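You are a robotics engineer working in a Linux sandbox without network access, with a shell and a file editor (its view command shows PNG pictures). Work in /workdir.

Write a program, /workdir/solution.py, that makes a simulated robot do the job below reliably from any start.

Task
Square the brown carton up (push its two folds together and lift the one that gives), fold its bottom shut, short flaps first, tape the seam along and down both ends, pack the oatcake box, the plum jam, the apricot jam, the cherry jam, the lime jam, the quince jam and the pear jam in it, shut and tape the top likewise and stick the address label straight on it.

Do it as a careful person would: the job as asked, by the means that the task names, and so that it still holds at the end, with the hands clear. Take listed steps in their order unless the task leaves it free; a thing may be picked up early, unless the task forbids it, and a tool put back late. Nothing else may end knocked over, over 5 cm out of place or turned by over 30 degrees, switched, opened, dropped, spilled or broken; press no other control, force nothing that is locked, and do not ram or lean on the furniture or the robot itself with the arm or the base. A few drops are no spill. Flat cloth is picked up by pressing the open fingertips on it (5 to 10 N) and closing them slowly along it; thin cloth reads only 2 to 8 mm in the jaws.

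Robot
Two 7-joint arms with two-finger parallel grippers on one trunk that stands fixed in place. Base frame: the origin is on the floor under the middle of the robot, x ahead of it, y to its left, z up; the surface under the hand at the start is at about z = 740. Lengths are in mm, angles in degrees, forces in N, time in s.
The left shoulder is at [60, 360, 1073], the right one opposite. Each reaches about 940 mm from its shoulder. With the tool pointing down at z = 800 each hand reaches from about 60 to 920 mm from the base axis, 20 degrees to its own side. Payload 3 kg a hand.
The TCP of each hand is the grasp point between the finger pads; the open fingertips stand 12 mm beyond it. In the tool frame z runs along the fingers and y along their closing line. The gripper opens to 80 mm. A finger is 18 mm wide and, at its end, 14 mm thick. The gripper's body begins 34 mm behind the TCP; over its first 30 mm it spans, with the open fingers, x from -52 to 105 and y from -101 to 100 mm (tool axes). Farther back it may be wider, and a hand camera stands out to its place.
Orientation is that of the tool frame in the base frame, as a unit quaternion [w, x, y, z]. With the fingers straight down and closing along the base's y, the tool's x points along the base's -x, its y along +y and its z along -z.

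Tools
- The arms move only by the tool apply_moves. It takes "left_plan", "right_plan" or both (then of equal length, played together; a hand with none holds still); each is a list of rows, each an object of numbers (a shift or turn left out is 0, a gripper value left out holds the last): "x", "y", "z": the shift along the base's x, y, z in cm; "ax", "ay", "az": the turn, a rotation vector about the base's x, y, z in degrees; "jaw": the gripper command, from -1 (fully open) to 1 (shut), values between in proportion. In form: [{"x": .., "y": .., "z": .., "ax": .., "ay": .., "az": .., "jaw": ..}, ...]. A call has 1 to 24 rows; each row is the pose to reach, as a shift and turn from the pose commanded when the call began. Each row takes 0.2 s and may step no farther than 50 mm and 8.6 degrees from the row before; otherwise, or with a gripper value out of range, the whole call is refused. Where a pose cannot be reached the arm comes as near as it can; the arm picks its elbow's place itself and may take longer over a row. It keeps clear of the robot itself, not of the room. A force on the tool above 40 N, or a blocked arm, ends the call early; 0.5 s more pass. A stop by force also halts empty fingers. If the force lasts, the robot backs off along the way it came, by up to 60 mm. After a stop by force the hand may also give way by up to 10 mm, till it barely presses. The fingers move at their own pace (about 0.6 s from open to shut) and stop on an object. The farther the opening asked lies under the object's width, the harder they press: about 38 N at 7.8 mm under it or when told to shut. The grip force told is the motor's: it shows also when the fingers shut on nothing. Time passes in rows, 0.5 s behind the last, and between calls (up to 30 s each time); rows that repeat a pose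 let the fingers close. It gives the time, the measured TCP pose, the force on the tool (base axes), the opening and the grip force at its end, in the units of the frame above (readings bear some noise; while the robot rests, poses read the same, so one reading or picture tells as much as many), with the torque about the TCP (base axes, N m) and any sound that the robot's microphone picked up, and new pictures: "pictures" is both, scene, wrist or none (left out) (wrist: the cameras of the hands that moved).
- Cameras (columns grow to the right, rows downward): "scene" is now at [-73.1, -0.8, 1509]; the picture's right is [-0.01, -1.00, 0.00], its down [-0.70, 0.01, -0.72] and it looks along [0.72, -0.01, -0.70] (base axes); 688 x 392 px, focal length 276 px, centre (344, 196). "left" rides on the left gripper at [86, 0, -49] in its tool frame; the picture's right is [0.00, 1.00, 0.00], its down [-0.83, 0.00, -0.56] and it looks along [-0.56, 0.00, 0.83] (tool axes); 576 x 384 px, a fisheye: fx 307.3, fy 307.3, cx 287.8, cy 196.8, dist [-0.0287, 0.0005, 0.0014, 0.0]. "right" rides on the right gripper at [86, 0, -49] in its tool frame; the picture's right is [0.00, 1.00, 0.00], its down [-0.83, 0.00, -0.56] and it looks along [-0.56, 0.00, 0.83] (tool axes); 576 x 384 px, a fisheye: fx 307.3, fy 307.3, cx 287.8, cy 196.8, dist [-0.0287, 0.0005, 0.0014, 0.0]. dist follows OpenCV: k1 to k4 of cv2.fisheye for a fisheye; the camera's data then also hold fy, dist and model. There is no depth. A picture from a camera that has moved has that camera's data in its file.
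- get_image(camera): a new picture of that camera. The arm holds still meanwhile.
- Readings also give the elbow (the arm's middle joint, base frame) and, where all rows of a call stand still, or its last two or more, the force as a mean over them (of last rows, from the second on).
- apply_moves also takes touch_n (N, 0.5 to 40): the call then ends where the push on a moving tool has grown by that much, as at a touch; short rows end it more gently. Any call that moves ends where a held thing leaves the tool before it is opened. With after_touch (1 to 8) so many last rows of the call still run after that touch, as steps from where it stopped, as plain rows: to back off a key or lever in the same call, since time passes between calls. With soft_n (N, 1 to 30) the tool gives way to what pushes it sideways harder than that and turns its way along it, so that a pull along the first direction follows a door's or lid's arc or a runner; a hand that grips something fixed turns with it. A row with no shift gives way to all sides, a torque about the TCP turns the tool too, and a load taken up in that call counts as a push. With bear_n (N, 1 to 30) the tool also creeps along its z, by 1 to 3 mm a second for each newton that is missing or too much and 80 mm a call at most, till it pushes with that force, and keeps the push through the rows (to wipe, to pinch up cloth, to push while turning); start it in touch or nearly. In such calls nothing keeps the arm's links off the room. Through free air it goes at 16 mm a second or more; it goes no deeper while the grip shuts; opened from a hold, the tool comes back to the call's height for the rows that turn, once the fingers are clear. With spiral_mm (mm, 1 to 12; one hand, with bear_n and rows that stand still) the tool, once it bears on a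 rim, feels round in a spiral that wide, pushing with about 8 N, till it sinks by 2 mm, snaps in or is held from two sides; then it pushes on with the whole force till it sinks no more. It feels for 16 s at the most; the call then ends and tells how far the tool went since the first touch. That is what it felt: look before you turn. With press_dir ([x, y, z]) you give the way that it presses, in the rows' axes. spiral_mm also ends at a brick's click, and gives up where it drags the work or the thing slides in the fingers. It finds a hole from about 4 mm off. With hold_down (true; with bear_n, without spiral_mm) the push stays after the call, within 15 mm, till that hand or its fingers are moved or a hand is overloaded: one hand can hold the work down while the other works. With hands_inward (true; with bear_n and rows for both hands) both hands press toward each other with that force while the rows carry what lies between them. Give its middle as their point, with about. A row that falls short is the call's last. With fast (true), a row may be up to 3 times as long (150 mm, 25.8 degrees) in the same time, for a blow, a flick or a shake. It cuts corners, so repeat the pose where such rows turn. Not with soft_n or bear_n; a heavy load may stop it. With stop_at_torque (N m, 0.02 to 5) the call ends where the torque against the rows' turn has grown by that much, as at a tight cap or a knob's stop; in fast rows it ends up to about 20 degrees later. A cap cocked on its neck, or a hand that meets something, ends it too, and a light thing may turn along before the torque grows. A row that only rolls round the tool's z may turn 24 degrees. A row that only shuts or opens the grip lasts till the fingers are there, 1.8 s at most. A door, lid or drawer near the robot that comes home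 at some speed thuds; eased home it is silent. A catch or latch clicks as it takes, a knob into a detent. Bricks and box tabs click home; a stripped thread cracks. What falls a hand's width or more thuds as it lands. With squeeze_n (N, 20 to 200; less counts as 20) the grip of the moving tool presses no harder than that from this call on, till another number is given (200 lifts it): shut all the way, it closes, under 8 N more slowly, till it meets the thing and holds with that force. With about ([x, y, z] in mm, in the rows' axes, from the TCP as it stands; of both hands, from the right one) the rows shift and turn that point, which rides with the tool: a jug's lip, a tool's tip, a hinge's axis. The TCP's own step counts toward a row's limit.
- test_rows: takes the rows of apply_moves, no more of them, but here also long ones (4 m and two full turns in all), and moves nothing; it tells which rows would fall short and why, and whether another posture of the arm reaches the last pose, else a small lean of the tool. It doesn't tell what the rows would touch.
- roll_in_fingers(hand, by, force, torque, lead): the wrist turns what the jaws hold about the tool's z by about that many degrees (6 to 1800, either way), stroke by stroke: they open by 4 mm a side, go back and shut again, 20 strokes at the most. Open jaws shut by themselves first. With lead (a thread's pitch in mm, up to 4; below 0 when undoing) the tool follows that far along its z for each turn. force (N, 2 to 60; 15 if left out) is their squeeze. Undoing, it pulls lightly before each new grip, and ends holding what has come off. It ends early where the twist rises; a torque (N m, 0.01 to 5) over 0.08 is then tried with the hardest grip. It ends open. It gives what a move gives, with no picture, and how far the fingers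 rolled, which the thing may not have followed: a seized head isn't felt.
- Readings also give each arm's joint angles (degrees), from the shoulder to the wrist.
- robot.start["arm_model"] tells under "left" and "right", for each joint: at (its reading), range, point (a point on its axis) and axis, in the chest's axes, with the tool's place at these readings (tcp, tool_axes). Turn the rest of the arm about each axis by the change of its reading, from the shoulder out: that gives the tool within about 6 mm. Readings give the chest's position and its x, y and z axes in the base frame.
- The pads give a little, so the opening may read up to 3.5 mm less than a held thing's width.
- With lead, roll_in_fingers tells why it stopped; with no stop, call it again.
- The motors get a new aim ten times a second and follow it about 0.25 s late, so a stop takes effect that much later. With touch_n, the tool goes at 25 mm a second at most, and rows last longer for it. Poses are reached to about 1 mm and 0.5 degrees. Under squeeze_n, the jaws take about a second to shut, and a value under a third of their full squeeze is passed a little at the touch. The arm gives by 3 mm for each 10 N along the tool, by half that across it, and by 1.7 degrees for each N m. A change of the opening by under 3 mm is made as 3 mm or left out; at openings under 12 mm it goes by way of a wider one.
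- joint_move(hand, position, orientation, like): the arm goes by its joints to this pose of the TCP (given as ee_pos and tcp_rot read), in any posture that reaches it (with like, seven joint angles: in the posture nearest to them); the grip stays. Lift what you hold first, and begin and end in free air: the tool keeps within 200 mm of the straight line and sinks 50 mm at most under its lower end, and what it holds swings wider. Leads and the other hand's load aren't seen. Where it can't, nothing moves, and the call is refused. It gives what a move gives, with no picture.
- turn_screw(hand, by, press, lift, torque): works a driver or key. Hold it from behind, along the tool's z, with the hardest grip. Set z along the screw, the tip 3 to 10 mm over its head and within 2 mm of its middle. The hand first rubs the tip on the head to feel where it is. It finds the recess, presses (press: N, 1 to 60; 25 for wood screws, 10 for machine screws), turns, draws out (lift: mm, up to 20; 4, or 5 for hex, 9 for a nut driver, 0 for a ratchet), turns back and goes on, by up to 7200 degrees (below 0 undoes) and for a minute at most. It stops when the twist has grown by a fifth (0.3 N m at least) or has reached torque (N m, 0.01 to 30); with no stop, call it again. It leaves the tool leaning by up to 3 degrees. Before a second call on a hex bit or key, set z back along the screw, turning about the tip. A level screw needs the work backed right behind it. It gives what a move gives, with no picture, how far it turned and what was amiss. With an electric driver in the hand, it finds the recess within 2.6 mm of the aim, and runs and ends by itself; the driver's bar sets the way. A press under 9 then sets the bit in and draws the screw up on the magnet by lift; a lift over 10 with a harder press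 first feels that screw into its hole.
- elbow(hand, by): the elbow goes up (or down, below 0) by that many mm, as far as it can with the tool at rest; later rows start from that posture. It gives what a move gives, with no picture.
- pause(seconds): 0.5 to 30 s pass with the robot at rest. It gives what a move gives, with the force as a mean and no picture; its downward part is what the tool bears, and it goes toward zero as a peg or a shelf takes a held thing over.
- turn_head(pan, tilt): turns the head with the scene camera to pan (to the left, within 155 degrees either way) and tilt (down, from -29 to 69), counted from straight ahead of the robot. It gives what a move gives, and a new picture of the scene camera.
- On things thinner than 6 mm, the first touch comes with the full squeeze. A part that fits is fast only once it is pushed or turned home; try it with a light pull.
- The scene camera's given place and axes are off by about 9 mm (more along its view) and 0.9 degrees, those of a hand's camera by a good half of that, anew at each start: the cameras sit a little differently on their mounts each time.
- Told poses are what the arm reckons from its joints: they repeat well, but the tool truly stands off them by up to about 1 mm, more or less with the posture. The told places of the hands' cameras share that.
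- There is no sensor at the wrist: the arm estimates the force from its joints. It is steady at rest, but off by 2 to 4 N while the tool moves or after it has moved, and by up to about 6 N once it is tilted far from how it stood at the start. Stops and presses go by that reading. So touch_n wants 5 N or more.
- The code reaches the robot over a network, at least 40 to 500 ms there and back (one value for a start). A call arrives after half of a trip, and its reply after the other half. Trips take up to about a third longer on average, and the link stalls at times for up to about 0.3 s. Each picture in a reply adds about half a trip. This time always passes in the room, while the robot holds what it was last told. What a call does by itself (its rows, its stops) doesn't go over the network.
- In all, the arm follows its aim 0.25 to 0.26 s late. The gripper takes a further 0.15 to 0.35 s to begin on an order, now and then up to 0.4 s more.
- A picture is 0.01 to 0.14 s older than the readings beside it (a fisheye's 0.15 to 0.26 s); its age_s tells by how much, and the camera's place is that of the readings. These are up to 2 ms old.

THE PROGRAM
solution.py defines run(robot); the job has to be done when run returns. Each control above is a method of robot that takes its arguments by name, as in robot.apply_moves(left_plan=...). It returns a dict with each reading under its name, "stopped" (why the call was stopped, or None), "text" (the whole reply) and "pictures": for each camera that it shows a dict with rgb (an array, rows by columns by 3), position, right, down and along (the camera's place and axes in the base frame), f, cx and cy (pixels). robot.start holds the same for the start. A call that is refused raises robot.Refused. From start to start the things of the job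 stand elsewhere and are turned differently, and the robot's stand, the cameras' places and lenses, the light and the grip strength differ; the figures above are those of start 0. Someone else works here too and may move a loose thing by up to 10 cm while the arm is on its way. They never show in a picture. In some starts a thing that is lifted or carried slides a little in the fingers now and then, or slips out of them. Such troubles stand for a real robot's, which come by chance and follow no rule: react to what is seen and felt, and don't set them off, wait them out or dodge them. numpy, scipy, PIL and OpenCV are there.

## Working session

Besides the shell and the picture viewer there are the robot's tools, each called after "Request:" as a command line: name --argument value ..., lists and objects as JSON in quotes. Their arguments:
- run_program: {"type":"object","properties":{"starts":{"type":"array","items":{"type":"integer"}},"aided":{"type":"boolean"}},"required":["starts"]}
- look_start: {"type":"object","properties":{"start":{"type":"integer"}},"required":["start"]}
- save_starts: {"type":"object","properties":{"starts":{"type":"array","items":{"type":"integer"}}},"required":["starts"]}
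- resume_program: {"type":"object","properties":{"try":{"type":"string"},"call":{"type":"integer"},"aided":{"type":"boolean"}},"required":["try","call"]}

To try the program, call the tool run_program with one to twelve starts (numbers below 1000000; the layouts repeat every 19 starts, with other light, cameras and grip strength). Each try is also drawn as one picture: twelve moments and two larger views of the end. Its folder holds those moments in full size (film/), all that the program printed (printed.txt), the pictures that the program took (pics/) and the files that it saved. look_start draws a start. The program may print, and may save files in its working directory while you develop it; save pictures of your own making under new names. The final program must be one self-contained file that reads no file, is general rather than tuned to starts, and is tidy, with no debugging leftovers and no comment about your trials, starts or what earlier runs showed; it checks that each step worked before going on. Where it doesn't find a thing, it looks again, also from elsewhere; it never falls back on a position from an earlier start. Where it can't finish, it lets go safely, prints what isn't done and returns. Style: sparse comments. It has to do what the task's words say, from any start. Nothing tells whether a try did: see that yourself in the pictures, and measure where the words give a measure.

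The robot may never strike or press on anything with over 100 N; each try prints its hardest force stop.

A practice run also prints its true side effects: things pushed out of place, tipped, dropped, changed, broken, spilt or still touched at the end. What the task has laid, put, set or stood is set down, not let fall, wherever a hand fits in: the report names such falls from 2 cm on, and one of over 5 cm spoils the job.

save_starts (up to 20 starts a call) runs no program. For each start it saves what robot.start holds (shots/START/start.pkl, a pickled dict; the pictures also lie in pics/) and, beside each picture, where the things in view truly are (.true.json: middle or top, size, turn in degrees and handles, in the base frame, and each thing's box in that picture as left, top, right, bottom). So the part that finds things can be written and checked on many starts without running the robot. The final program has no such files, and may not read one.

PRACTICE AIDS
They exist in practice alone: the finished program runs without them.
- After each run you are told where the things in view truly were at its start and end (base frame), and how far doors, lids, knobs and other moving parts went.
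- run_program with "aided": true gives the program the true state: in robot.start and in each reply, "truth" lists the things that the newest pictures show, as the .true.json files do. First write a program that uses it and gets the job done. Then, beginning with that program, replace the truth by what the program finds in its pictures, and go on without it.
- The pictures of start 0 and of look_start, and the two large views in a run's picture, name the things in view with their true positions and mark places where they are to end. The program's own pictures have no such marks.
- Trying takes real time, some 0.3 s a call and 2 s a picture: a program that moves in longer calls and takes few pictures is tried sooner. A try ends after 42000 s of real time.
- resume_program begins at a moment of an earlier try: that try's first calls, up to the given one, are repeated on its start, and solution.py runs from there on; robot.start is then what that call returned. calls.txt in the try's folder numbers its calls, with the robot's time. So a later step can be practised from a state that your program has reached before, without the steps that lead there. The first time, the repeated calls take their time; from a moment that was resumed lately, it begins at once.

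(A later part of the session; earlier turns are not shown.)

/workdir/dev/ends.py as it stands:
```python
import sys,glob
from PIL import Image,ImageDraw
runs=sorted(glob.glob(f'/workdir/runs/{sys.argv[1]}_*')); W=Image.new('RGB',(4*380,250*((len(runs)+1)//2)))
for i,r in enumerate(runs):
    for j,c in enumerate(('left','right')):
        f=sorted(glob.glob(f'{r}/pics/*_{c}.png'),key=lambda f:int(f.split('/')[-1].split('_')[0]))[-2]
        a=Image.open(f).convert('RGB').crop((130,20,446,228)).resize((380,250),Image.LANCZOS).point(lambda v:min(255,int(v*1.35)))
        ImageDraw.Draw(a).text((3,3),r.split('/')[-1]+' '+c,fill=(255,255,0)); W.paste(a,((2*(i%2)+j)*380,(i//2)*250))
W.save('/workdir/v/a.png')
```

Request:
run_program --starts '[157,161,162,163,164,165,166,167,168,169]'

```text
start 157: the program ran to its end; ended at 2106 s after 879 calls; force stops 0; side effects: none; picture: runs/143_start157/film.png
truly, at the start (base frame, mm): oatcake box middle [323.0, 628.0, 770.0], turned 107.0 degrees; brown carton inside top [558.0, 540.0, 828.0], turned -50.0 degrees; plum jam middle [411.0, 362.0, 772.0], turned -14.0 degrees; apricot jam middle [291.0, 507.0, 772.0], turned 135.0 degrees; cherry jam middle [255.0, 766.0, 772.0], turned 53.0 degrees; lime jam middle [709.0, 136.0, 772.0], turned 39.0 degrees; quince jam middle [807.0, 29.0, 772.0], turned 22.0 degrees; pear jam middle [735.0, 278.0, 772.0], turned -35.0 degrees; address label middle [444.0, 736.0, 815.0], turned -50.0 degrees; brown carton left bottom flap middle [500.0, 538.0, 749.0], turned to 0.0 degrees (shut 90.0, open 0.0); brown carton front bottom flap middle [520.0, 508.0, 742.0], turned to 0.0 degrees (shut 90.0, open 0.0); brown carton left wall middle [570.0,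 595.0, 749.0], turned to 2.0 degrees (shut 90.0, open 0.0); label feeder middle [464.0, 753.0, 777.0], turned -50.0 degrees; brown carton left top flap middle [639.0, 653.0, 749.0], turned to 0.0 degrees (shut 90.0, open 0.0); brown carton back bottom flap middle [629.0, 378.0, 752.0], turned to 0.0 degrees (shut 90.0, open 0.0); brown carton front top flap middle [664.0, 628.0, 742.0], turned to 0.0 degrees (shut 90.0, open 0.0)
truly, at the end (base frame, mm): brown carton middle [512.0, 257.0, 792.0], turned 128.0 degrees; address label middle [546.0, 283.0, 845.0], turned -141.0 degrees; brown carton left top flap middle [629.0, 249.0, 839.0], turned to 89.8 degrees (shut 90.0, open 0.0); brown carton left wall middle [655.0, 215.0, 792.0], turned to 89.9 degrees (shut 90.0, open 0.0); brown carton front top flap middle [546.0, 284.0, 843.0], turned to 90.1 degrees (shut 90.0, open 0.0); brown carton back top flap middle [615.0, 338.0, 843.0], turned to 90.1 degrees (shut 90.0, open 0.0); label feeder middle [464.0, 753.0, 777.0], turned -50.0 degrees; brown carton right wall middle [505.0, 407.0, 792.0], turned to 89.9 degrees (shut 90.0, open 0.0); brown carton right top flap middle [532.0, 373.0, 839.0], turned to 89.8 degrees (shut 90.0, open 0.0); brown carton back wall middle [649.0, 364.0, 792.0], turned to 90.1 degrees (shut 90.0, open 0.0)
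truly, parts that move: brown carton left bottom flap turns from 90 (shut) to 0 (open) degrees: 0 at the start, 0 to 100.6 on the way, 89.7 at the end; brown carton front bottom flap turns from 90 (shut) to 0 (open) degrees: 0 at the start, 0 to 90 on the way, 90 at the end; brown carton left wall turns from 90 (shut) to 0 (open) degrees: 2 at the start, 2 to 135 on the way, 89.9 at the end; brown carton left top flap turns from 90 (shut) to 0 (open) degrees: 0 at the start, -112.6 to 100.9 on the way, 89.8 at the end; brown carton back bottom flap turns from 90 (shut) to 0 (open) degrees: 0 at the start, 0 to 90 on the way, 90 at the end; brown carton front top flap turns from 90 (shut) to 0 (open) degrees: 0 at the start, -40.7 to 90.2 on the way, 90.1 at the end; brown carton right bottom flap turns from 90 (shut) to 0 (open) degrees: -0 at the start, -0.1 to 101.8 on the way, 89.7 at the end; brown carton right wall turns from 90 (shut) to 0 (open) degrees: 2 at the start, 2 to 135 on the way, 89.9 at the end
The carton is packed, taped and labelled.

start 161: the program ran to its end; ended at 1124 s after 515 calls; force stops 0; side effects: none; picture: runs/143_start161/film.png
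truly, at the start (base frame, mm): brown carton middle [720.0, 70.0, 742.0], turned -90.0 degrees; oatcake box middle [659.0, 442.0, 770.0], turned 43.0 degrees; brown carton inside top [675.0, 70.0, 828.0], turned -90.0 degrees; plum jam middle [613.0, 284.0, 772.0], turned -103.0 degrees; apricot jam middle [559.0, 390.0, 772.0], turned -67.0 degrees; cherry jam middle [690.0, 257.0, 772.0], turned -75.0 degrees; lime jam middle [605.0, -287.0, 772.0], turned -82.0 degrees; quince jam middle [577.0, -427.0, 772.0], turned -133.0 degrees; pear jam middle [690.0, -287.0, 772.0], turned -75.0 degrees; address label middle [845.0, 295.0, 815.0], turned -90.0 degrees; brown carton back bottom flap middle [626.0, -100.0, 752.0], turned to 0.0 degrees (shut 90.0, open 0.0); brown carton back wall middle [720.0, -100.0, 752.0], turned to 178.0 degrees (shut 90.0, open 0.0); brown carton back top flap middle [814.0, -100.0, 752.0], turned to 0.0 degrees (shut 90.0, open 0.0); blue tape gun middle [834.0, -371.0, 769.0], turned 10.0 degrees; brown carton front bottom flap middle [626.0, 70.0, 742.0], turned to 0.0 degrees (shut 90.0, open 0.0); brown carton left bottom flap middle [630.0, 105.0, 749.0], turned to 0.0 degrees (shut 90.0, open 0.0)
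truly, at the end (base frame, mm): brown carton middle [708.0, -45.0, 792.0], turned -100.0 degrees; address label middle [666.0, -41.0, 845.0], turned 169.0 degrees; brown carton right top flap middle [609.0, -107.0, 839.0], turned to 89.9 degrees (shut 90.0, open 0.0); brown carton right wall middle [601.0, -150.0, 792.0], turned to 89.8 degrees (shut 90.0, open 0.0); brown carton left top flap middle [637.0, 47.0, 839.0], turned to 89.9 degrees (shut 90.0, open 0.0); brown carton left wall middle [644.0, 90.0, 792.0], turned to 89.8 degrees (shut 90.0, open 0.0); brown carton back top flap middle [580.0, -22.0, 843.0], turned to 90.2 degrees (shut 90.0, open 0.0); brown carton front top flap middle [666.0, -38.0, 843.0], turned to 90.2 degrees (shut 90.0, open 0.0); brown carton back wall middle [537.0, -15.0, 792.0], turned to 90.2 degrees (shut 90.0, open 0.0); blue tape gun middle [833.0, -371.0, 769.0], turned 11.0 degrees; label feeder middle [871.0, 295.0, 777.0], turned -90.0 degrees
truly, parts that move: brown carton back bottom flap turns from 90 (shut) to 0 (open) degrees: 0 at the start, 0 to 90.3 on the way, 90 at the end; brown carton back wall turns from 90 (shut) to 0 (open) degrees: 178 at the start, 45.1 to 178 on the way, 90.2 at the end; brown carton back top flap turns from 90 (shut) to 0 (open) degrees: 0 at the start, -40 to 90.3 on the way, 90.2 at the end; brown carton front bottom flap turns from 90 (shut) to 0 (open) degrees: 0 at the start, 0 to 90.3 on the way, 90 at the end; brown carton left bottom flap turns from 90 (shut) to 0 (open) degrees: 0 at the start, 0 to 101.5 on the way, 89.7 at the end; brown carton left wall turns from 90 (shut) to 0 (open) degrees: 2 at the start, 2 to 134.9 on the way, 89.8 at the end; brown carton left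 top flap turns from 90 (shut) to 0 (open) degrees: 0 at the start, -112 to 101.7 on the way, 89.9 at the end; brown carton right bottom flap turns from 90 (shut) to 0 (open) degrees: -0 at the start, -0 to 100.8 on the way, 89.8 at the end
The carton is packed, taped and labelled.

start 162: the program ran to its end; ended at 1249 s after 514 calls; force stops 0; side effects: none; picture: runs/143_start162/film.png
truly, at the start (base frame, mm): oatcake box middle [591.0, 286.0, 770.0], turned -71.0 degrees; brown carton inside top [675.0, 70.0, 828.0], turned -90.0 degrees; plum jam middle [817.0, 415.0, 772.0], turned -59.0 degrees; apricot jam middle [722.0, 248.0, 772.0], turned -165.0 degrees; cherry jam middle [639.0, 424.0, 772.0], turned -73.0 degrees; lime jam middle [567.0, -307.0, 772.0], turned -147.0 degrees; quince jam middle [597.0, -423.0, 772.0], turned -159.0 degrees; pear jam middle [690.0, -287.0, 772.0], turned -75.0 degrees; address label middle [845.0, 295.0, 815.0], turned -90.0 degrees; brown carton right bottom flap middle [630.0, -135.0, 745.0], turned to -0.0 degrees (shut 90.0, open 0.0); brown carton back bottom flap middle [626.0, -100.0, 752.0], turned to 0.0 degrees (shut 90.0, open 0.0); brown carton left bottom flap middle [630.0, 105.0, 749.0], turned to 0.0 degrees (shut 90.0, open 0.0); brown carton back wall middle [720.0, -100.0, 752.0], turned to 178.0 degrees (shut 90.0, open 0.0); brown carton front bottom flap middle [626.0, 70.0, 742.0], turned to 0.0 degrees (shut 90.0, open 0.0); brown carton back top flap middle [814.0, -100.0, 752.0], turned to 0.0 degrees (shut 90.0, open 0.0); blue tape gun middle [834.0, -371.0, 769.0], turned 10.0 degrees
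truly, at the end (base frame, mm): brown carton middle [709.0, -44.0, 792.0], turned -100.0 degrees; address label middle [666.0, -35.0, 845.0], turned 170.0 degrees; brown carton right top flap middle [610.0, -107.0, 839.0], turned to 89.7 degrees (shut 90.0, open 0.0); brown carton right wall middle [602.0, -149.0, 792.0], turned to 89.9 degrees (shut 90.0, open 0.0); brown carton left top flap middle [637.0, 48.0, 839.0], turned to 89.7 degrees (shut 90.0, open 0.0); brown carton left wall middle [644.0, 91.0, 792.0], turned to 89.9 degrees (shut 90.0, open 0.0); brown carton back top flap middle [580.0, -22.0, 843.0], turned to 90.0 degrees (shut 90.0, open 0.0); brown carton front top flap middle [666.0, -37.0, 843.0], turned to 90.0 degrees (shut 90.0, open 0.0); brown carton back wall middle [538.0, -15.0, 792.0], turned to 90.1 degrees (shut 90.0, open 0.0); blue tape gun middle [838.0, -367.0, 769.0], turned 10.0 degrees; label feeder middle [871.0, 295.0, 777.0], turned -90.0 degrees
truly, parts that move: brown carton right bottom flap turns from 90 (shut) to 0 (open) degrees: -0 at the start, -0 to 100.9 on the way, 89.7 at the end; brown carton back bottom flap turns from 90 (shut) to 0 (open) degrees: 0 at the start, 0 to 90.1 on the way, 90 at the end; brown carton left bottom flap turns from 90 (shut) to 0 (open) degrees: 0 at the start, 0 to 101.9 on the way, 89.7 at the end; brown carton back wall turns from 90 (shut) to 0 (open) degrees: 178 at the start, 45.1 to 178 on the way, 90.1 at the end; brown carton front bottom flap turns from 90 (shut) to 0 (open) degrees: 0 at the start, 0 to 90.1 on the way, 90 at the end; brown carton back top flap turns from 90 (shut) to 0 (open) degrees: 0 at the start, -38.7 to 90 on the way, 90 at the end; brown carton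 left wall turns from 90 (shut) to 0 (open) degrees: 2 at the start, 2 to 134.9 on the way, 89.9 at the end; brown carton left top flap turns from 90 (shut) to 0 (open) degrees: 0 at the start, -112.6 to 102.1 on the way, 89.7 at the end
The carton is packed, taped and labelled.

start 163: the program ran to its end; ended at 587 s after 259 calls; force stops 0; side effects: none; picture: runs/143_start163/film.png
truly, at the start (base frame, mm): oatcake box middle [666.0, 417.0, 770.0], turned -14.0 degrees; brown carton inside top [665.0, 195.0, 828.0], turned -93.0 degrees; plum jam middle [776.0, 540.0, 772.0], turned 118.0 degrees; apricot jam middle [664.0, 530.0, 772.0], turned -15.0 degrees; cherry jam middle [787.0, 362.0, 772.0], turned 86.0 degrees; lime jam middle [650.0, -210.0, 772.0], turned -99.0 degrees; quince jam middle [644.0, -322.0, 772.0], turned -120.0 degrees; pear jam middle [732.0, -204.0, 772.0], turned -72.0 degrees; address label middle [931.0, 382.0, 815.0], turned -84.0 degrees; brown carton back bottom flap middle [607.0, 28.0, 752.0], turned to 0.0 degrees (shut 90.0, open 0.0); brown carton right bottom flap middle [609.0, -8.0, 745.0], turned to -0.0 degrees (shut 90.0, open 0.0); brown carton left bottom flap middle [622.0, 232.0, 749.0], turned to 0.0 degrees (shut 90.0, open 0.0); brown carton front bottom flap middle [616.0, 197.0, 742.0], turned to 0.0 degrees (shut 90.0, open 0.0); brown carton back wall middle [700.0, 23.0, 752.0], turned to 178.0 degrees (shut 90.0, open 0.0)
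truly, at the end (base frame, mm): brown carton middle [585.0, -27.0, 876.0], turned -96.0 degrees; oatcake box middle [758.0, 457.0, 770.0], turned 0.0 degrees; plum jam middle [776.0, 540.0, 772.0], turned 118.0 degrees; apricot jam middle [664.0, 530.0, 772.0], turned -15.0 degrees; cherry jam middle [638.0, 409.0, 772.0], turned 85.0 degrees; lime jam middle [628.0, -427.0, 772.0], turned 22.0 degrees; quince jam middle [638.0, -307.0, 772.0], turned -176.0 degrees; pear jam middle [698.0, -330.0, 772.0], turned -103.0 degrees; address label middle [931.0, 382.0, 815.0], turned -84.0 degrees; brown carton right bottom flap middle [664.0, -114.0, 926.0], turned to 86.7 degrees (shut 90.0, open 0.0); brown carton right wall middle [660.0, -157.0, 876.0], turned to 89.8 degrees (shut 90.0, open 0.0); brown carton front bottom flap middle [614.0, -30.0, 959.0], turned to 42.2 degrees (shut 90.0, open 0.0); brown carton left wall middle [684.0, 86.0, 876.0], turned to 89.8 degrees (shut 90.0, open 0.0); brown carton left bottom flap middle [679.0, 43.0, 926.0], turned to 86.7 degrees (shut 90.0, open 0.0); brown carton back bottom flap middle [729.0, -41.0, 959.0], turned to 41.6 degrees (shut 90.0, open 0.0); brown carton right top flap middle [659.0, -157.0, 787.0], turned to -0.0 degrees (shut 90.0, open 0.0)
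truly, parts that move: brown carton back bottom flap turns from 90 (shut) to 0 (open) degrees: 0 at the start, 0 to 87.5 on the way, 41.6 at the end; brown carton right bottom flap turns from 90 (shut) to 0 (open) degrees: -0 at the start, -0 to 100.7 on the way, 86.7 at the end; brown carton left bottom flap turns from 90 (shut) to 0 (open) degrees: 0 at the start, 0 to 101.1 on the way, 86.7 at the end; brown carton front bottom flap turns from 90 (shut) to 0 (open) degrees: 0 at the start, 0 to 88.1 on the way, 42.2 at the end; brown carton back wall turns from 90 (shut) to 0 (open) degrees: 178 at the start, 45.3 to 178 on the way, 90.2 at the end; brown carton left wall turns from 90 (shut) to 0 (open) degrees: 2 at the start, 2 to 134.7 on the way, 89.8 at the end; brown carton left top flap turns from 90 (shut) to 0 (open) degrees: 0 at the start, 0 to 0 on the way, -0 at the end; brown carton front top flap turns from 90 (shut) to 0 (open) degrees: 0 at the start, 0 to 1 on the way, 1 at the end
Stopped: a pose is out of reach. Not done: taping the bottom, turning it over, spreading the top flaps, packing, shutting the top, taping the top, sticking the label on, drawing the hands back

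start 164: the program ran to its end; ended at 1123 s after 526 calls; force stops 0; side effects: none; picture: runs/143_start164/film.png
truly, at the start (base frame, mm): oatcake box middle [806.0, 414.0, 770.0], turned 142.0 degrees; brown carton inside top [675.0, 70.0, 828.0], turned -90.0 degrees; plum jam middle [901.0, 144.0, 772.0], turned -10.0 degrees; apricot jam middle [560.0, 375.0, 772.0], turned -144.0 degrees; cherry jam middle [750.0, 246.0, 772.0], turned -175.0 degrees; lime jam middle [560.0, -296.0, 772.0], turned 59.0 degrees; quince jam middle [558.0, -387.0, 772.0], turned 37.0 degrees; pear jam middle [690.0, -287.0, 772.0], turned -75.0 degrees; address label middle [845.0, 295.0, 815.0], turned -90.0 degrees; brown carton back bottom flap middle [626.0, -100.0, 752.0], turned to 0.0 degrees (shut 90.0, open 0.0); brown carton right bottom flap middle [630.0, -135.0, 745.0], turned to -0.0 degrees (shut 90.0, open 0.0); brown carton back wall middle [720.0, -100.0, 752.0], turned to 178.0 degrees (shut 90.0, open 0.0); brown carton left bottom flap middle [630.0, 105.0, 749.0], turned to 0.0 degrees (shut 90.0, open 0.0); brown carton front bottom flap middle [626.0, 70.0, 742.0], turned to 0.0 degrees (shut 90.0, open 0.0); brown carton back top flap middle [814.0, -100.0, 752.0], turned to 0.0 degrees (shut 90.0, open 0.0)
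truly, at the end (base frame, mm): brown carton middle [703.0, -42.0, 792.0], turned -100.0 degrees; address label middle [663.0, -38.0, 845.0], turned 170.0 degrees; brown carton right top flap middle [604.0, -104.0, 839.0], turned to 89.8 degrees (shut 90.0, open 0.0); brown carton right wall middle [596.0, -146.0, 792.0], turned to 89.9 degrees (shut 90.0, open 0.0); brown carton left top flap middle [632.0, 51.0, 839.0], turned to 89.8 degrees (shut 90.0, open 0.0); brown carton left wall middle [640.0, 93.0, 792.0], turned to 89.9 degrees (shut 90.0, open 0.0); brown carton front top flap middle [661.0, -34.0, 843.0], turned to 90.1 degrees (shut 90.0, open 0.0); brown carton back top flap middle [575.0, -19.0, 843.0], turned to 90.1 degrees (shut 90.0, open 0.0); brown carton back wall middle [532.0, -11.0, 792.0], turned to 90.1 degrees (shut 90.0, open 0.0); blue tape gun middle [838.0, -371.0, 769.0], turned 10.0 degrees; label feeder middle [871.0, 295.0, 777.0], turned -90.0 degrees
truly, parts that move: brown carton back bottom flap turns from 90 (shut) to 0 (open) degrees: 0 at the start, 0 to 90.3 on the way, 90 at the end; brown carton right bottom flap turns from 90 (shut) to 0 (open) degrees: -0 at the start, -0 to 100.9 on the way, 89.7 at the end; brown carton back wall turns from 90 (shut) to 0 (open) degrees: 178 at the start, 45.1 to 178 on the way, 90.1 at the end; brown carton left bottom flap turns from 90 (shut) to 0 (open) degrees: 0 at the start, 0 to 101.9 on the way, 89.7 at the end; brown carton front bottom flap turns from 90 (shut) to 0 (open) degrees: 0 at the start, 0 to 90.3 on the way, 90 at the end; brown carton back top flap turns from 90 (shut) to 0 (open) degrees: 0 at the start, -38.7 to 90.2 on the way, 90.1 at the end; brown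 carton left wall turns from 90 (shut) to 0 (open) degrees: 2 at the start, 2 to 134.9 on the way, 89.9 at the end; brown carton left top flap turns from 90 (shut) to 0 (open) degrees: 0 at the start, -111.5 to 101.5 on the way, 89.8 at the end
The carton is packed, taped and labelled.

start 165: the program ran to its end; ended at 1151 s after 532 calls; force stops 0; side effects: none; picture: runs/143_start165/film.png
truly, at the start (base frame, mm): oatcake box middle [619.0, 498.0, 770.0], turned 0.0 degrees; brown carton inside top [624.0, 156.0, 828.0], turned -67.0 degrees; plum jam middle [716.0, 401.0, 772.0], turned -44.0 degrees; apricot jam middle [744.0, 552.0, 772.0], turned -98.0 degrees; cherry jam middle [951.0, 234.0, 772.0], turned -174.0 degrees; lime jam middle [592.0, -159.0, 772.0], turned 46.0 degrees; quince jam middle [584.0, -284.0, 772.0], turned 21.0 degrees; pear jam middle [756.0, -166.0, 772.0], turned -54.0 degrees; address label middle [877.0, 376.0, 815.0], turned -98.0 degrees; brown carton back bottom flap middle [644.0, -20.0, 752.0], turned to 0.0 degrees (shut 90.0, open 0.0); brown carton back wall middle [730.0, 17.0, 752.0], turned to 178.0 degrees (shut 90.0, open 0.0); blue tape gun middle [835.0, -279.0, 769.0], turned 13.0 degrees; brown carton back top flap middle [817.0, 53.0, 752.0], turned to 0.0 degrees (shut 90.0, open 0.0); brown carton left bottom flap middle [568.0, 171.0, 749.0], turned to 0.0 degrees (shut 90.0, open 0.0); brown carton front bottom flap middle [578.0, 137.0, 742.0], turned to 0.0 degrees (shut 90.0, open 0.0); brown carton left wall middle [651.0, 206.0, 749.0], turned to 2.0 degrees (shut 90.0, open 0.0)
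truly, at the end (base frame, mm): brown carton middle [709.0, -45.0, 792.0], turned -100.0 degrees; address label middle [668.0, -40.0, 845.0], turned 170.0 degrees; brown carton right top flap middle [610.0, -107.0, 839.0], turned to 89.9 degrees (shut 90.0, open 0.0); brown carton right wall middle [602.0, -150.0, 792.0], turned to 89.9 degrees (shut 90.0, open 0.0); brown carton back top flap middle [580.0, -23.0, 843.0], turned to 90.1 degrees (shut 90.0, open 0.0); brown carton front top flap middle [666.0, -37.0, 843.0], turned to 90.2 degrees (shut 90.0, open 0.0); brown carton back wall middle [537.0, -15.0, 792.0], turned to 90.1 degrees (shut 90.0, open 0.0); brown carton left top flap middle [636.0, 48.0, 839.0], turned to 89.9 degrees (shut 90.0, open 0.0); blue tape gun middle [831.0, -278.0, 769.0], turned 14.0 degrees; brown carton left wall middle [644.0, 90.0, 792.0], turned to 89.9 degrees (shut 90.0, open 0.0); label feeder middle [902.0, 372.0, 777.0], turned -98.0 degrees
truly, parts that move: brown carton back bottom flap turns from 90 (shut) to 0 (open) degrees: 0 at the start, 0 to 90.1 on the way, 90 at the end; brown carton back wall turns from 90 (shut) to 0 (open) degrees: 178 at the start, 45 to 178 on the way, 90.1 at the end; brown carton back top flap turns from 90 (shut) to 0 (open) degrees: 0 at the start, -39.6 to 90.2 on the way, 90.1 at the end; brown carton left bottom flap turns from 90 (shut) to 0 (open) degrees: 0 at the start, 0 to 101.2 on the way, 89.7 at the end; brown carton front bottom flap turns from 90 (shut) to 0 (open) degrees: 0 at the start, 0 to 90.1 on the way, 90 at the end; brown carton left wall turns from 90 (shut) to 0 (open) degrees: 2 at the start, 2 to 135 on the way, 89.9 at the end; brown carton left top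 flap turns from 90 (shut) to 0 (open) degrees: 0 at the start, -111.7 to 101.4 on the way, 89.9 at the end; brown carton front top flap turns from 90 (shut) to 0 (open) degrees: 0 at the start, -42.2 to 90.2 on the way, 90.2 at the end
The carton is packed, taped and labelled.

start 166: the program ran to its end; ended at 1216 s after 522 calls; force stops 1, the hardest at 40 N; side effects: none; picture: runs/143_start166/film.png
truly, at the start (base frame, mm): oatcake box middle [723.0, 428.0, 770.0], turned -12.0 degrees; brown carton inside top [643.0, 123.0, 828.0], turned -92.0 degrees; plum jam middle [598.0, 420.0, 772.0], turned 108.0 degrees; apricot jam middle [602.0, 526.0, 772.0], turned -135.0 degrees; cherry jam middle [663.0, 308.0, 772.0], turned -134.0 degrees; lime jam middle [613.0, -225.0, 772.0], turned 7.0 degrees; quince jam middle [582.0, -362.0, 772.0], turned -105.0 degrees; pear jam middle [702.0, -201.0, 772.0], turned -88.0 degrees; address label middle [865.0, 324.0, 815.0], turned -95.0 degrees; brown carton right bottom flap middle [589.0, -80.0, 745.0], turned to -0.0 degrees (shut 90.0, open 0.0); brown carton back bottom flap middle [587.0, -45.0, 752.0], turned to 0.0 degrees (shut 90.0, open 0.0); brown carton back wall middle [680.0, -49.0, 752.0], turned to 178.0 degrees (shut 90.0, open 0.0); brown carton back top flap middle [774.0, -53.0, 752.0], turned to 0.0 degrees (shut 90.0, open 0.0); brown carton left bottom flap middle [599.0, 160.0, 749.0], turned to 0.0 degrees (shut 90.0, open 0.0); blue tape gun middle [856.0, -295.0, 769.0], turned 4.0 degrees; brown carton front bottom flap middle [594.0, 125.0, 742.0], turned to 0.0 degrees (shut 90.0, open 0.0)
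truly, at the end (base frame, mm): brown carton middle [711.0, -43.0, 792.0], turned -100.0 degrees; address label middle [668.0, -40.0, 845.0], turned 170.0 degrees; brown carton right top flap middle [612.0, -106.0, 839.0], turned to 89.7 degrees (shut 90.0, open 0.0); brown carton right wall middle [604.0, -148.0, 792.0], turned to 89.8 degrees (shut 90.0, open 0.0); brown carton back top flap middle [582.0, -21.0, 843.0], turned to 90.0 degrees (shut 90.0, open 0.0); brown carton front top flap middle [668.0, -36.0, 843.0], turned to 90.0 degrees (shut 90.0, open 0.0); brown carton back wall middle [540.0, -14.0, 792.0], turned to 90.2 degrees (shut 90.0, open 0.0); brown carton left wall middle [646.0, 92.0, 792.0], turned to 89.8 degrees (shut 90.0, open 0.0); brown carton left top flap middle [639.0, 49.0, 839.0], turned to 89.7 degrees (shut 90.0, open 0.0); blue tape gun middle [855.0, -295.0, 769.0], turned 4.0 degrees; label feeder middle [891.0, 322.0, 777.0], turned -95.0 degrees
truly, parts that move: brown carton right bottom flap turns from 90 (shut) to 0 (open) degrees: -0 at the start, -0 to 100.6 on the way, 89.7 at the end; brown carton back bottom flap turns from 90 (shut) to 0 (open) degrees: 0 at the start, -0.9 to 90 on the way, 90 at the end; brown carton back wall turns from 90 (shut) to 0 (open) degrees: 178 at the start, 45 to 178 on the way, 90.2 at the end; brown carton back top flap turns from 90 (shut) to 0 (open) degrees: 0 at the start, -38.5 to 90.1 on the way, 90 at the end; brown carton left bottom flap turns from 90 (shut) to 0 (open) degrees: 0 at the start, 0 to 100.8 on the way, 89.7 at the end; brown carton front bottom flap turns from 90 (shut) to 0 (open) degrees: 0 at the start, -0.8 to 90.1 on the way, 90 at the end; brown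 carton left wall turns from 90 (shut) to 0 (open) degrees: 2 at the start, 2 to 135 on the way, 89.8 at the end; brown carton left top flap turns from 90 (shut) to 0 (open) degrees: 0 at the start, -110.7 to 100.9 on the way, 89.7 at the end
The carton is packed, taped and labelled.

start 167: the program ran to its end; ended at 1306 s after 525 calls; force stops 0; side effects: none; picture: runs/143_start167/film.png
truly, at the start (base frame, mm): brown carton middle [695.0, 106.0, 742.0], turned -78.0 degrees; oatcake box middle [783.0, 423.0, 770.0], turned 158.0 degrees; brown carton inside top [652.0, 97.0, 828.0], turned -78.0 degrees; plum jam middle [661.0, 293.0, 772.0], turned 42.0 degrees; apricot jam middle [663.0, 401.0, 772.0], turned 167.0 degrees; cherry jam middle [781.0, 303.0, 772.0], turned -119.0 degrees; lime jam middle [650.0, -226.0, 772.0], turned 106.0 degrees; quince jam middle [674.0, -336.0, 772.0], turned 67.0 degrees; pear jam middle [736.0, -227.0, 772.0], turned -77.0 degrees; address label middle [941.0, 284.0, 815.0], turned -77.0 degrees; brown carton back bottom flap middle [638.0, -79.0, 752.0], turned to 0.0 degrees (shut 90.0, open 0.0); brown carton back wall middle [730.0, -60.0, 752.0], turned to 178.0 degrees (shut 90.0, open 0.0); brown carton front bottom flap middle [603.0, 87.0, 742.0], turned to 0.0 degrees (shut 90.0, open 0.0); brown carton left bottom flap middle [600.0, 122.0, 749.0], turned to 0.0 degrees (shut 90.0, open 0.0); brown carton left wall middle [688.0, 140.0, 749.0], turned to 2.0 degrees (shut 90.0, open 0.0); brown carton back top flap middle [822.0, -41.0, 752.0], turned to 0.0 degrees (shut 90.0, open 0.0)
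truly, at the end (base frame, mm): brown carton middle [758.0, -75.0, 792.0], turned -100.0 degrees; address label middle [719.0, -64.0, 845.0], turned 171.0 degrees; brown carton right top flap middle [659.0, -138.0, 839.0], turned to 89.9 degrees (shut 90.0, open 0.0); brown carton right wall middle [652.0, -181.0, 792.0], turned to 89.9 degrees (shut 90.0, open 0.0); brown carton back top flap middle [630.0, -53.0, 843.0], turned to 90.1 degrees (shut 90.0, open 0.0); brown carton front top flap middle [716.0, -68.0, 843.0], turned to 90.1 degrees (shut 90.0, open 0.0); brown carton back wall middle [587.0, -46.0, 792.0], turned to 90.1 degrees (shut 90.0, open 0.0); brown carton left top flap middle [686.0, 17.0, 839.0], turned to 89.9 degrees (shut 90.0, open 0.0); brown carton left wall middle [694.0, 59.0, 792.0], turned to 89.9 degrees (shut 90.0, open 0.0); blue tape gun middle [903.0, -330.0, 769.0], turned 9.0 degrees; label feeder middle [966.0, 290.0, 777.0], turned -77.0 degrees
truly, parts that move: brown carton back bottom flap turns from 90 (shut) to 0 (open) degrees: 0 at the start, 0 to 90 on the way, 90 at the end; brown carton back wall turns from 90 (shut) to 0 (open) degrees: 178 at the start, 45 to 178 on the way, 90.1 at the end; brown carton front bottom flap turns from 90 (shut) to 0 (open) degrees: 0 at the start, 0 to 90 on the way, 90 at the end; brown carton left bottom flap turns from 90 (shut) to 0 (open) degrees: 0 at the start, 0 to 101.2 on the way, 89.7 at the end; brown carton left wall turns from 90 (shut) to 0 (open) degrees: 2 at the start, 2 to 135 on the way, 89.9 at the end; brown carton back top flap turns from 90 (shut) to 0 (open) degrees: 0 at the start, -38.5 to 90.3 on the way, 90.1 at the end; brown carton left top flap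 turns from 90 (shut) to 0 (open) degrees: 0 at the start, -112.1 to 101.3 on the way, 89.9 at the end; brown carton front top flap turns from 90 (shut) to 0 (open) degrees: 0 at the start, -42.6 to 90.2 on the way, 90.1 at the end
The carton is packed, taped and labelled.

start 168: the program ran to its end; ended at 1291 s after 560 calls; force stops 0; side effects: none; picture: runs/143_start168/film.png
truly, at the start (base frame, mm): oatcake box middle [676.0, 333.0, 770.0], turned -53.0 degrees; brown carton inside top [675.0, 70.0, 828.0], turned -90.0 degrees; plum jam middle [680.0, 443.0, 772.0], turned 55.0 degrees; apricot jam middle [567.0, 257.0, 772.0], turned 54.0 degrees; cherry jam middle [910.0, 162.0, 772.0], turned 176.0 degrees; lime jam middle [558.0, -276.0, 772.0], turned -160.0 degrees; quince jam middle [556.0, -380.0, 772.0], turned -180.0 degrees; pear jam middle [618.0, -466.0, 772.0], turned 157.0 degrees; address label middle [845.0, 295.0, 815.0], turned -90.0 degrees; brown carton right bottom flap middle [630.0, -135.0, 745.0], turned to -0.0 degrees (shut 90.0, open 0.0); brown carton back bottom flap middle [626.0, -100.0, 752.0], turned to 0.0 degrees (shut 90.0, open 0.0); brown carton left bottom flap middle [630.0, 105.0, 749.0], turned to 0.0 degrees (shut 90.0, open 0.0); brown carton back wall middle [720.0, -100.0, 752.0], turned to 178.0 degrees (shut 90.0, open 0.0); brown carton front bottom flap middle [626.0, 70.0, 742.0], turned to 0.0 degrees (shut 90.0, open 0.0); brown carton left wall middle [720.0, 105.0, 749.0], turned to 2.0 degrees (shut 90.0, open 0.0); brown carton back top flap middle [814.0, -100.0, 752.0], turned to 0.0 degrees (shut 90.0, open 0.0)
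truly, at the end (base frame, mm): brown carton middle [703.0, -41.0, 792.0], turned -100.0 degrees; address label middle [662.0, -41.0, 845.0], turned 171.0 degrees; brown carton right top flap middle [604.0, -103.0, 839.0], turned to 89.7 degrees (shut 90.0, open 0.0); brown carton right wall middle [597.0, -146.0, 792.0], turned to 89.9 degrees (shut 90.0, open 0.0); brown carton left top flap middle [631.0, 52.0, 839.0], turned to 89.7 degrees (shut 90.0, open 0.0); brown carton left wall middle [639.0, 94.0, 792.0], turned to 89.9 degrees (shut 90.0, open 0.0); brown carton back top flap middle [575.0, -18.0, 843.0], turned to 90.0 degrees (shut 90.0, open 0.0); brown carton front top flap middle [661.0, -33.0, 843.0], turned to 90.0 degrees (shut 90.0, open 0.0); brown carton back wall middle [532.0, -11.0, 792.0], turned to 90.1 degrees (shut 90.0, open 0.0); blue tape gun middle [830.0, -371.0, 769.0], turned 11.0 degrees; label feeder middle [870.0, 295.0, 777.0], turned -90.0 degrees
truly, parts that move: brown carton right bottom flap turns from 90 (shut) to 0 (open) degrees: -0 at the start, -0 to 100.9 on the way, 89.7 at the end; brown carton back bottom flap turns from 90 (shut) to 0 (open) degrees: 0 at the start, 0 to 90 on the way, 90 at the end; brown carton left bottom flap turns from 90 (shut) to 0 (open) degrees: 0 at the start, 0 to 101.4 on the way, 89.7 at the end; brown carton back wall turns from 90 (shut) to 0 (open) degrees: 178 at the start, 45 to 178 on the way, 90.1 at the end; brown carton front bottom flap turns from 90 (shut) to 0 (open) degrees: 0 at the start, 0 to 90.2 on the way, 90 at the end; brown carton left wall turns from 90 (shut) to 0 (open) degrees: 2 at the start, 2 to 135 on the way, 89.9 at the end; brown carton back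 top flap turns from 90 (shut) to 0 (open) degrees: 0 at the start, -39.6 to 90.1 on the way, 90 at the end; brown carton left top flap turns from 90 (shut) to 0 (open) degrees: 0 at the start, -111.7 to 101.3 on the way, 89.7 at the end
The carton is packed, taped and labelled.

start 169: the program ran to its end; ended at 1268 s after 516 calls; force stops 0; side effects: none; picture: runs/143_start169/film.png
truly, at the start (base frame, mm): oatcake box middle [714.0, 481.0, 770.0], turned 71.0 degrees; brown carton inside top [629.0, 118.0, 828.0], turned -85.0 degrees; plum jam middle [614.0, 305.0, 772.0], turned -117.0 degrees; apricot jam middle [632.0, 418.0, 772.0], turned -79.0 degrees; cherry jam middle [704.0, 311.0, 772.0], turned 168.0 degrees; lime jam middle [598.0, -223.0, 772.0], turned 133.0 degrees; quince jam middle [613.0, -436.0, 772.0], turned -84.0 degrees; pear jam middle [715.0, -196.0, 772.0], turned -102.0 degrees; address label middle [908.0, 235.0, 815.0], turned -86.0 degrees; brown carton back bottom flap middle [595.0, -56.0, 752.0], turned to 0.0 degrees (shut 90.0, open 0.0); brown carton back wall middle [688.0, -47.0, 752.0], turned to 178.0 degrees (shut 90.0, open 0.0); brown carton left bottom flap middle [581.0, 149.0, 749.0], turned to 0.0 degrees (shut 90.0, open 0.0); brown carton front bottom flap middle [580.0, 114.0, 742.0], turned to 0.0 degrees (shut 90.0, open 0.0); brown carton back top flap middle [782.0, -39.0, 752.0], turned to 0.0 degrees (shut 90.0, open 0.0); brown carton left wall middle [670.0, 157.0, 749.0], turned to 2.0 degrees (shut 90.0, open 0.0)
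truly, at the end (base frame, mm): brown carton middle [708.0, -44.0, 792.0], turned -100.0 degrees; address label middle [667.0, -39.0, 845.0], turned 169.0 degrees; brown carton right top flap middle [609.0, -106.0, 839.0], turned to 89.9 degrees (shut 90.0, open 0.0); brown carton right wall middle [601.0, -148.0, 792.0], turned to 89.9 degrees (shut 90.0, open 0.0); brown carton back top flap middle [580.0, -21.0, 843.0], turned to 90.1 degrees (shut 90.0, open 0.0); brown carton front top flap middle [666.0, -36.0, 843.0], turned to 90.1 degrees (shut 90.0, open 0.0); brown carton back wall middle [537.0, -13.0, 792.0], turned to 90.1 degrees (shut 90.0, open 0.0); brown carton left wall middle [644.0, 92.0, 792.0], turned to 89.9 degrees (shut 90.0, open 0.0); brown carton left top flap middle [637.0, 49.0, 839.0], turned to 89.9 degrees (shut 90.0, open 0.0); blue tape gun middle [835.0, -359.0, 769.0], turned 27.0 degrees
truly, parts that move: brown carton back bottom flap turns from 90 (shut) to 0 (open) degrees: 0 at the start, 0 to 90.3 on the way, 90 at the end; brown carton back wall turns from 90 (shut) to 0 (open) degrees: 178 at the start, 45 to 178 on the way, 90.1 at the end; brown carton left bottom flap turns from 90 (shut) to 0 (open) degrees: 0 at the start, 0 to 101.5 on the way, 89.7 at the end; brown carton front bottom flap turns from 90 (shut) to 0 (open) degrees: 0 at the start, 0 to 90.3 on the way, 90 at the end; brown carton back top flap turns from 90 (shut) to 0 (open) degrees: 0 at the start, -38.5 to 90.2 on the way, 90.1 at the end; brown carton left wall turns from 90 (shut) to 0 (open) degrees: 2 at the start, 2 to 135 on the way, 89.9 at the end; brown carton left top flap turns from 90 (shut) to 0 (open) degrees: 0 at the start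, -111.8 to 101.8 on the way, 89.9 at the end; brown carton front top flap turns from 90 (shut) to 0 (open) degrees: 0 at the start, -42 to 90.2 on the way, 90.1 at the end
The carton is packed, taped and labelled.
```

```bash
cd /workdir; python3 dev/ends.py 143; tail -22 runs/143_start163/calls.txt | cut -c1-330; ls runs/143_start163 runs/143_start163/pics | tail -30; grep -n "out of reach" -B22 -A12 src/p1_core.py | sed -n 1,90p
```

```text
238 536.3 s apply_moves
239 537.9 s apply_moves
240 539.0 s apply_moves
241 540.3 s pause
242 540.5 s get_image
243 541.9 s apply_moves
244 544.1 s apply_moves
245 545.7 s apply_moves
246 547.8 s apply_moves
247 552.4 s apply_moves
248 557.4 s apply_moves
249 559.5 s pause
250 560.8 s apply_moves
251 564.6 s joint_move
252 566.5 s apply_moves
253 569.5 s apply_moves
254 574.1 s apply_moves
255 576.5 s apply_moves
256 577.9 s apply_moves
257 579.1 s apply_moves
258 583.7 s apply_moves
259 586.5 s apply_moves
171_right.json
171_right.png
189_left.json
189_left.png
190_right.json
190_right.png
199_left.json
199_left.png
200_right.json
200_right.png
214_left.json
214_left.png
216_right.json
216_right.png
222_right.json
222_right.png
232_right.json
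232_right.png
236_right.json
236_right.png
253_right.json
253_right.png
268_left.json
268_left.png
269_right.json
269_right.png
273_right.json
273_right.png
286_right.json
286_right.png
237-        return self.state[hand + '_gripper_width']
238-
239-    def squeeze(self, hand):
240-        return self.state[hand + '_finger_force']
241-
242-    def play(self, paths, frame=BASE, step=40, degrees=7, rest=0, **options):
243-        """Plays a path for each hand, together, and rests some rows at the end."""
244-        count = max(map(len, paths.values()))
245-        rows = subdivide([[(*self.aim[h], self.opening[h])] + [frame.pose(*w) for w in (path + path[-1:] * count)[:count]]
246-                          for h, path in paths.items()], step, degrees)
247-        rows += rows[-1:] * rest
248-        for part in np.array_split(np.arange(len(rows)), -(-len(rows) // 24)):
249-            self.send(dict(zip(paths, zip(*(rows[i] for i in part)))), options)
250-
251-    def send(self, rows, options):
252-        for h in rows:
253-            p0, R0 = self.aim[h]
254-            options = {**options, h + '_plan': [
255-                dict(zip(('x', 'y', 'z', 'ax', 'ay', 'az', 'jaw'),
256-                         map(float, (*(p - p0) / 10, *rotvec(R @ R0.T), np.clip(1 - w / 40, -1, 1)))))
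257-                for p, R, w in rows[h]]}
258-        self.state = self.robot.apply_moves(**options)
259:        short = 'out of reach' in self.state['text']
260-        for h in rows:
261-            self.aim[h] = self.pose(h) if self.state['stopped'] or short else rows[h][-1][:2]
262-            self.opening[h] = rows[h][-1][2]
263-        self.check_stop()
264-        if short and max(norm(self.pose(h)[0] - rows[h][-1][0]) for h in rows) > 8:
265:            raise Stopped('a pose is out of reach')
266-
267-    def rest(self):
268-        """Lets the arms come to rest in free air. A stop leaves their aim unsure; now it is where they stand."""
269-        self.state = self.robot.pause(seconds=.5)
270-        self.aim = {h: self.pose(h) for h in SIDES}
271-
272-    def check_stop(self):
273-        why = self.state['stopped']
274-        if why:
275-            raise Slipped('a thing slipped out of the fingers') if 'left the tool' in why else Stopped(why.split(';')[0])
276-
277-    def shift(self, shifts, frame=BASE, **options):
```

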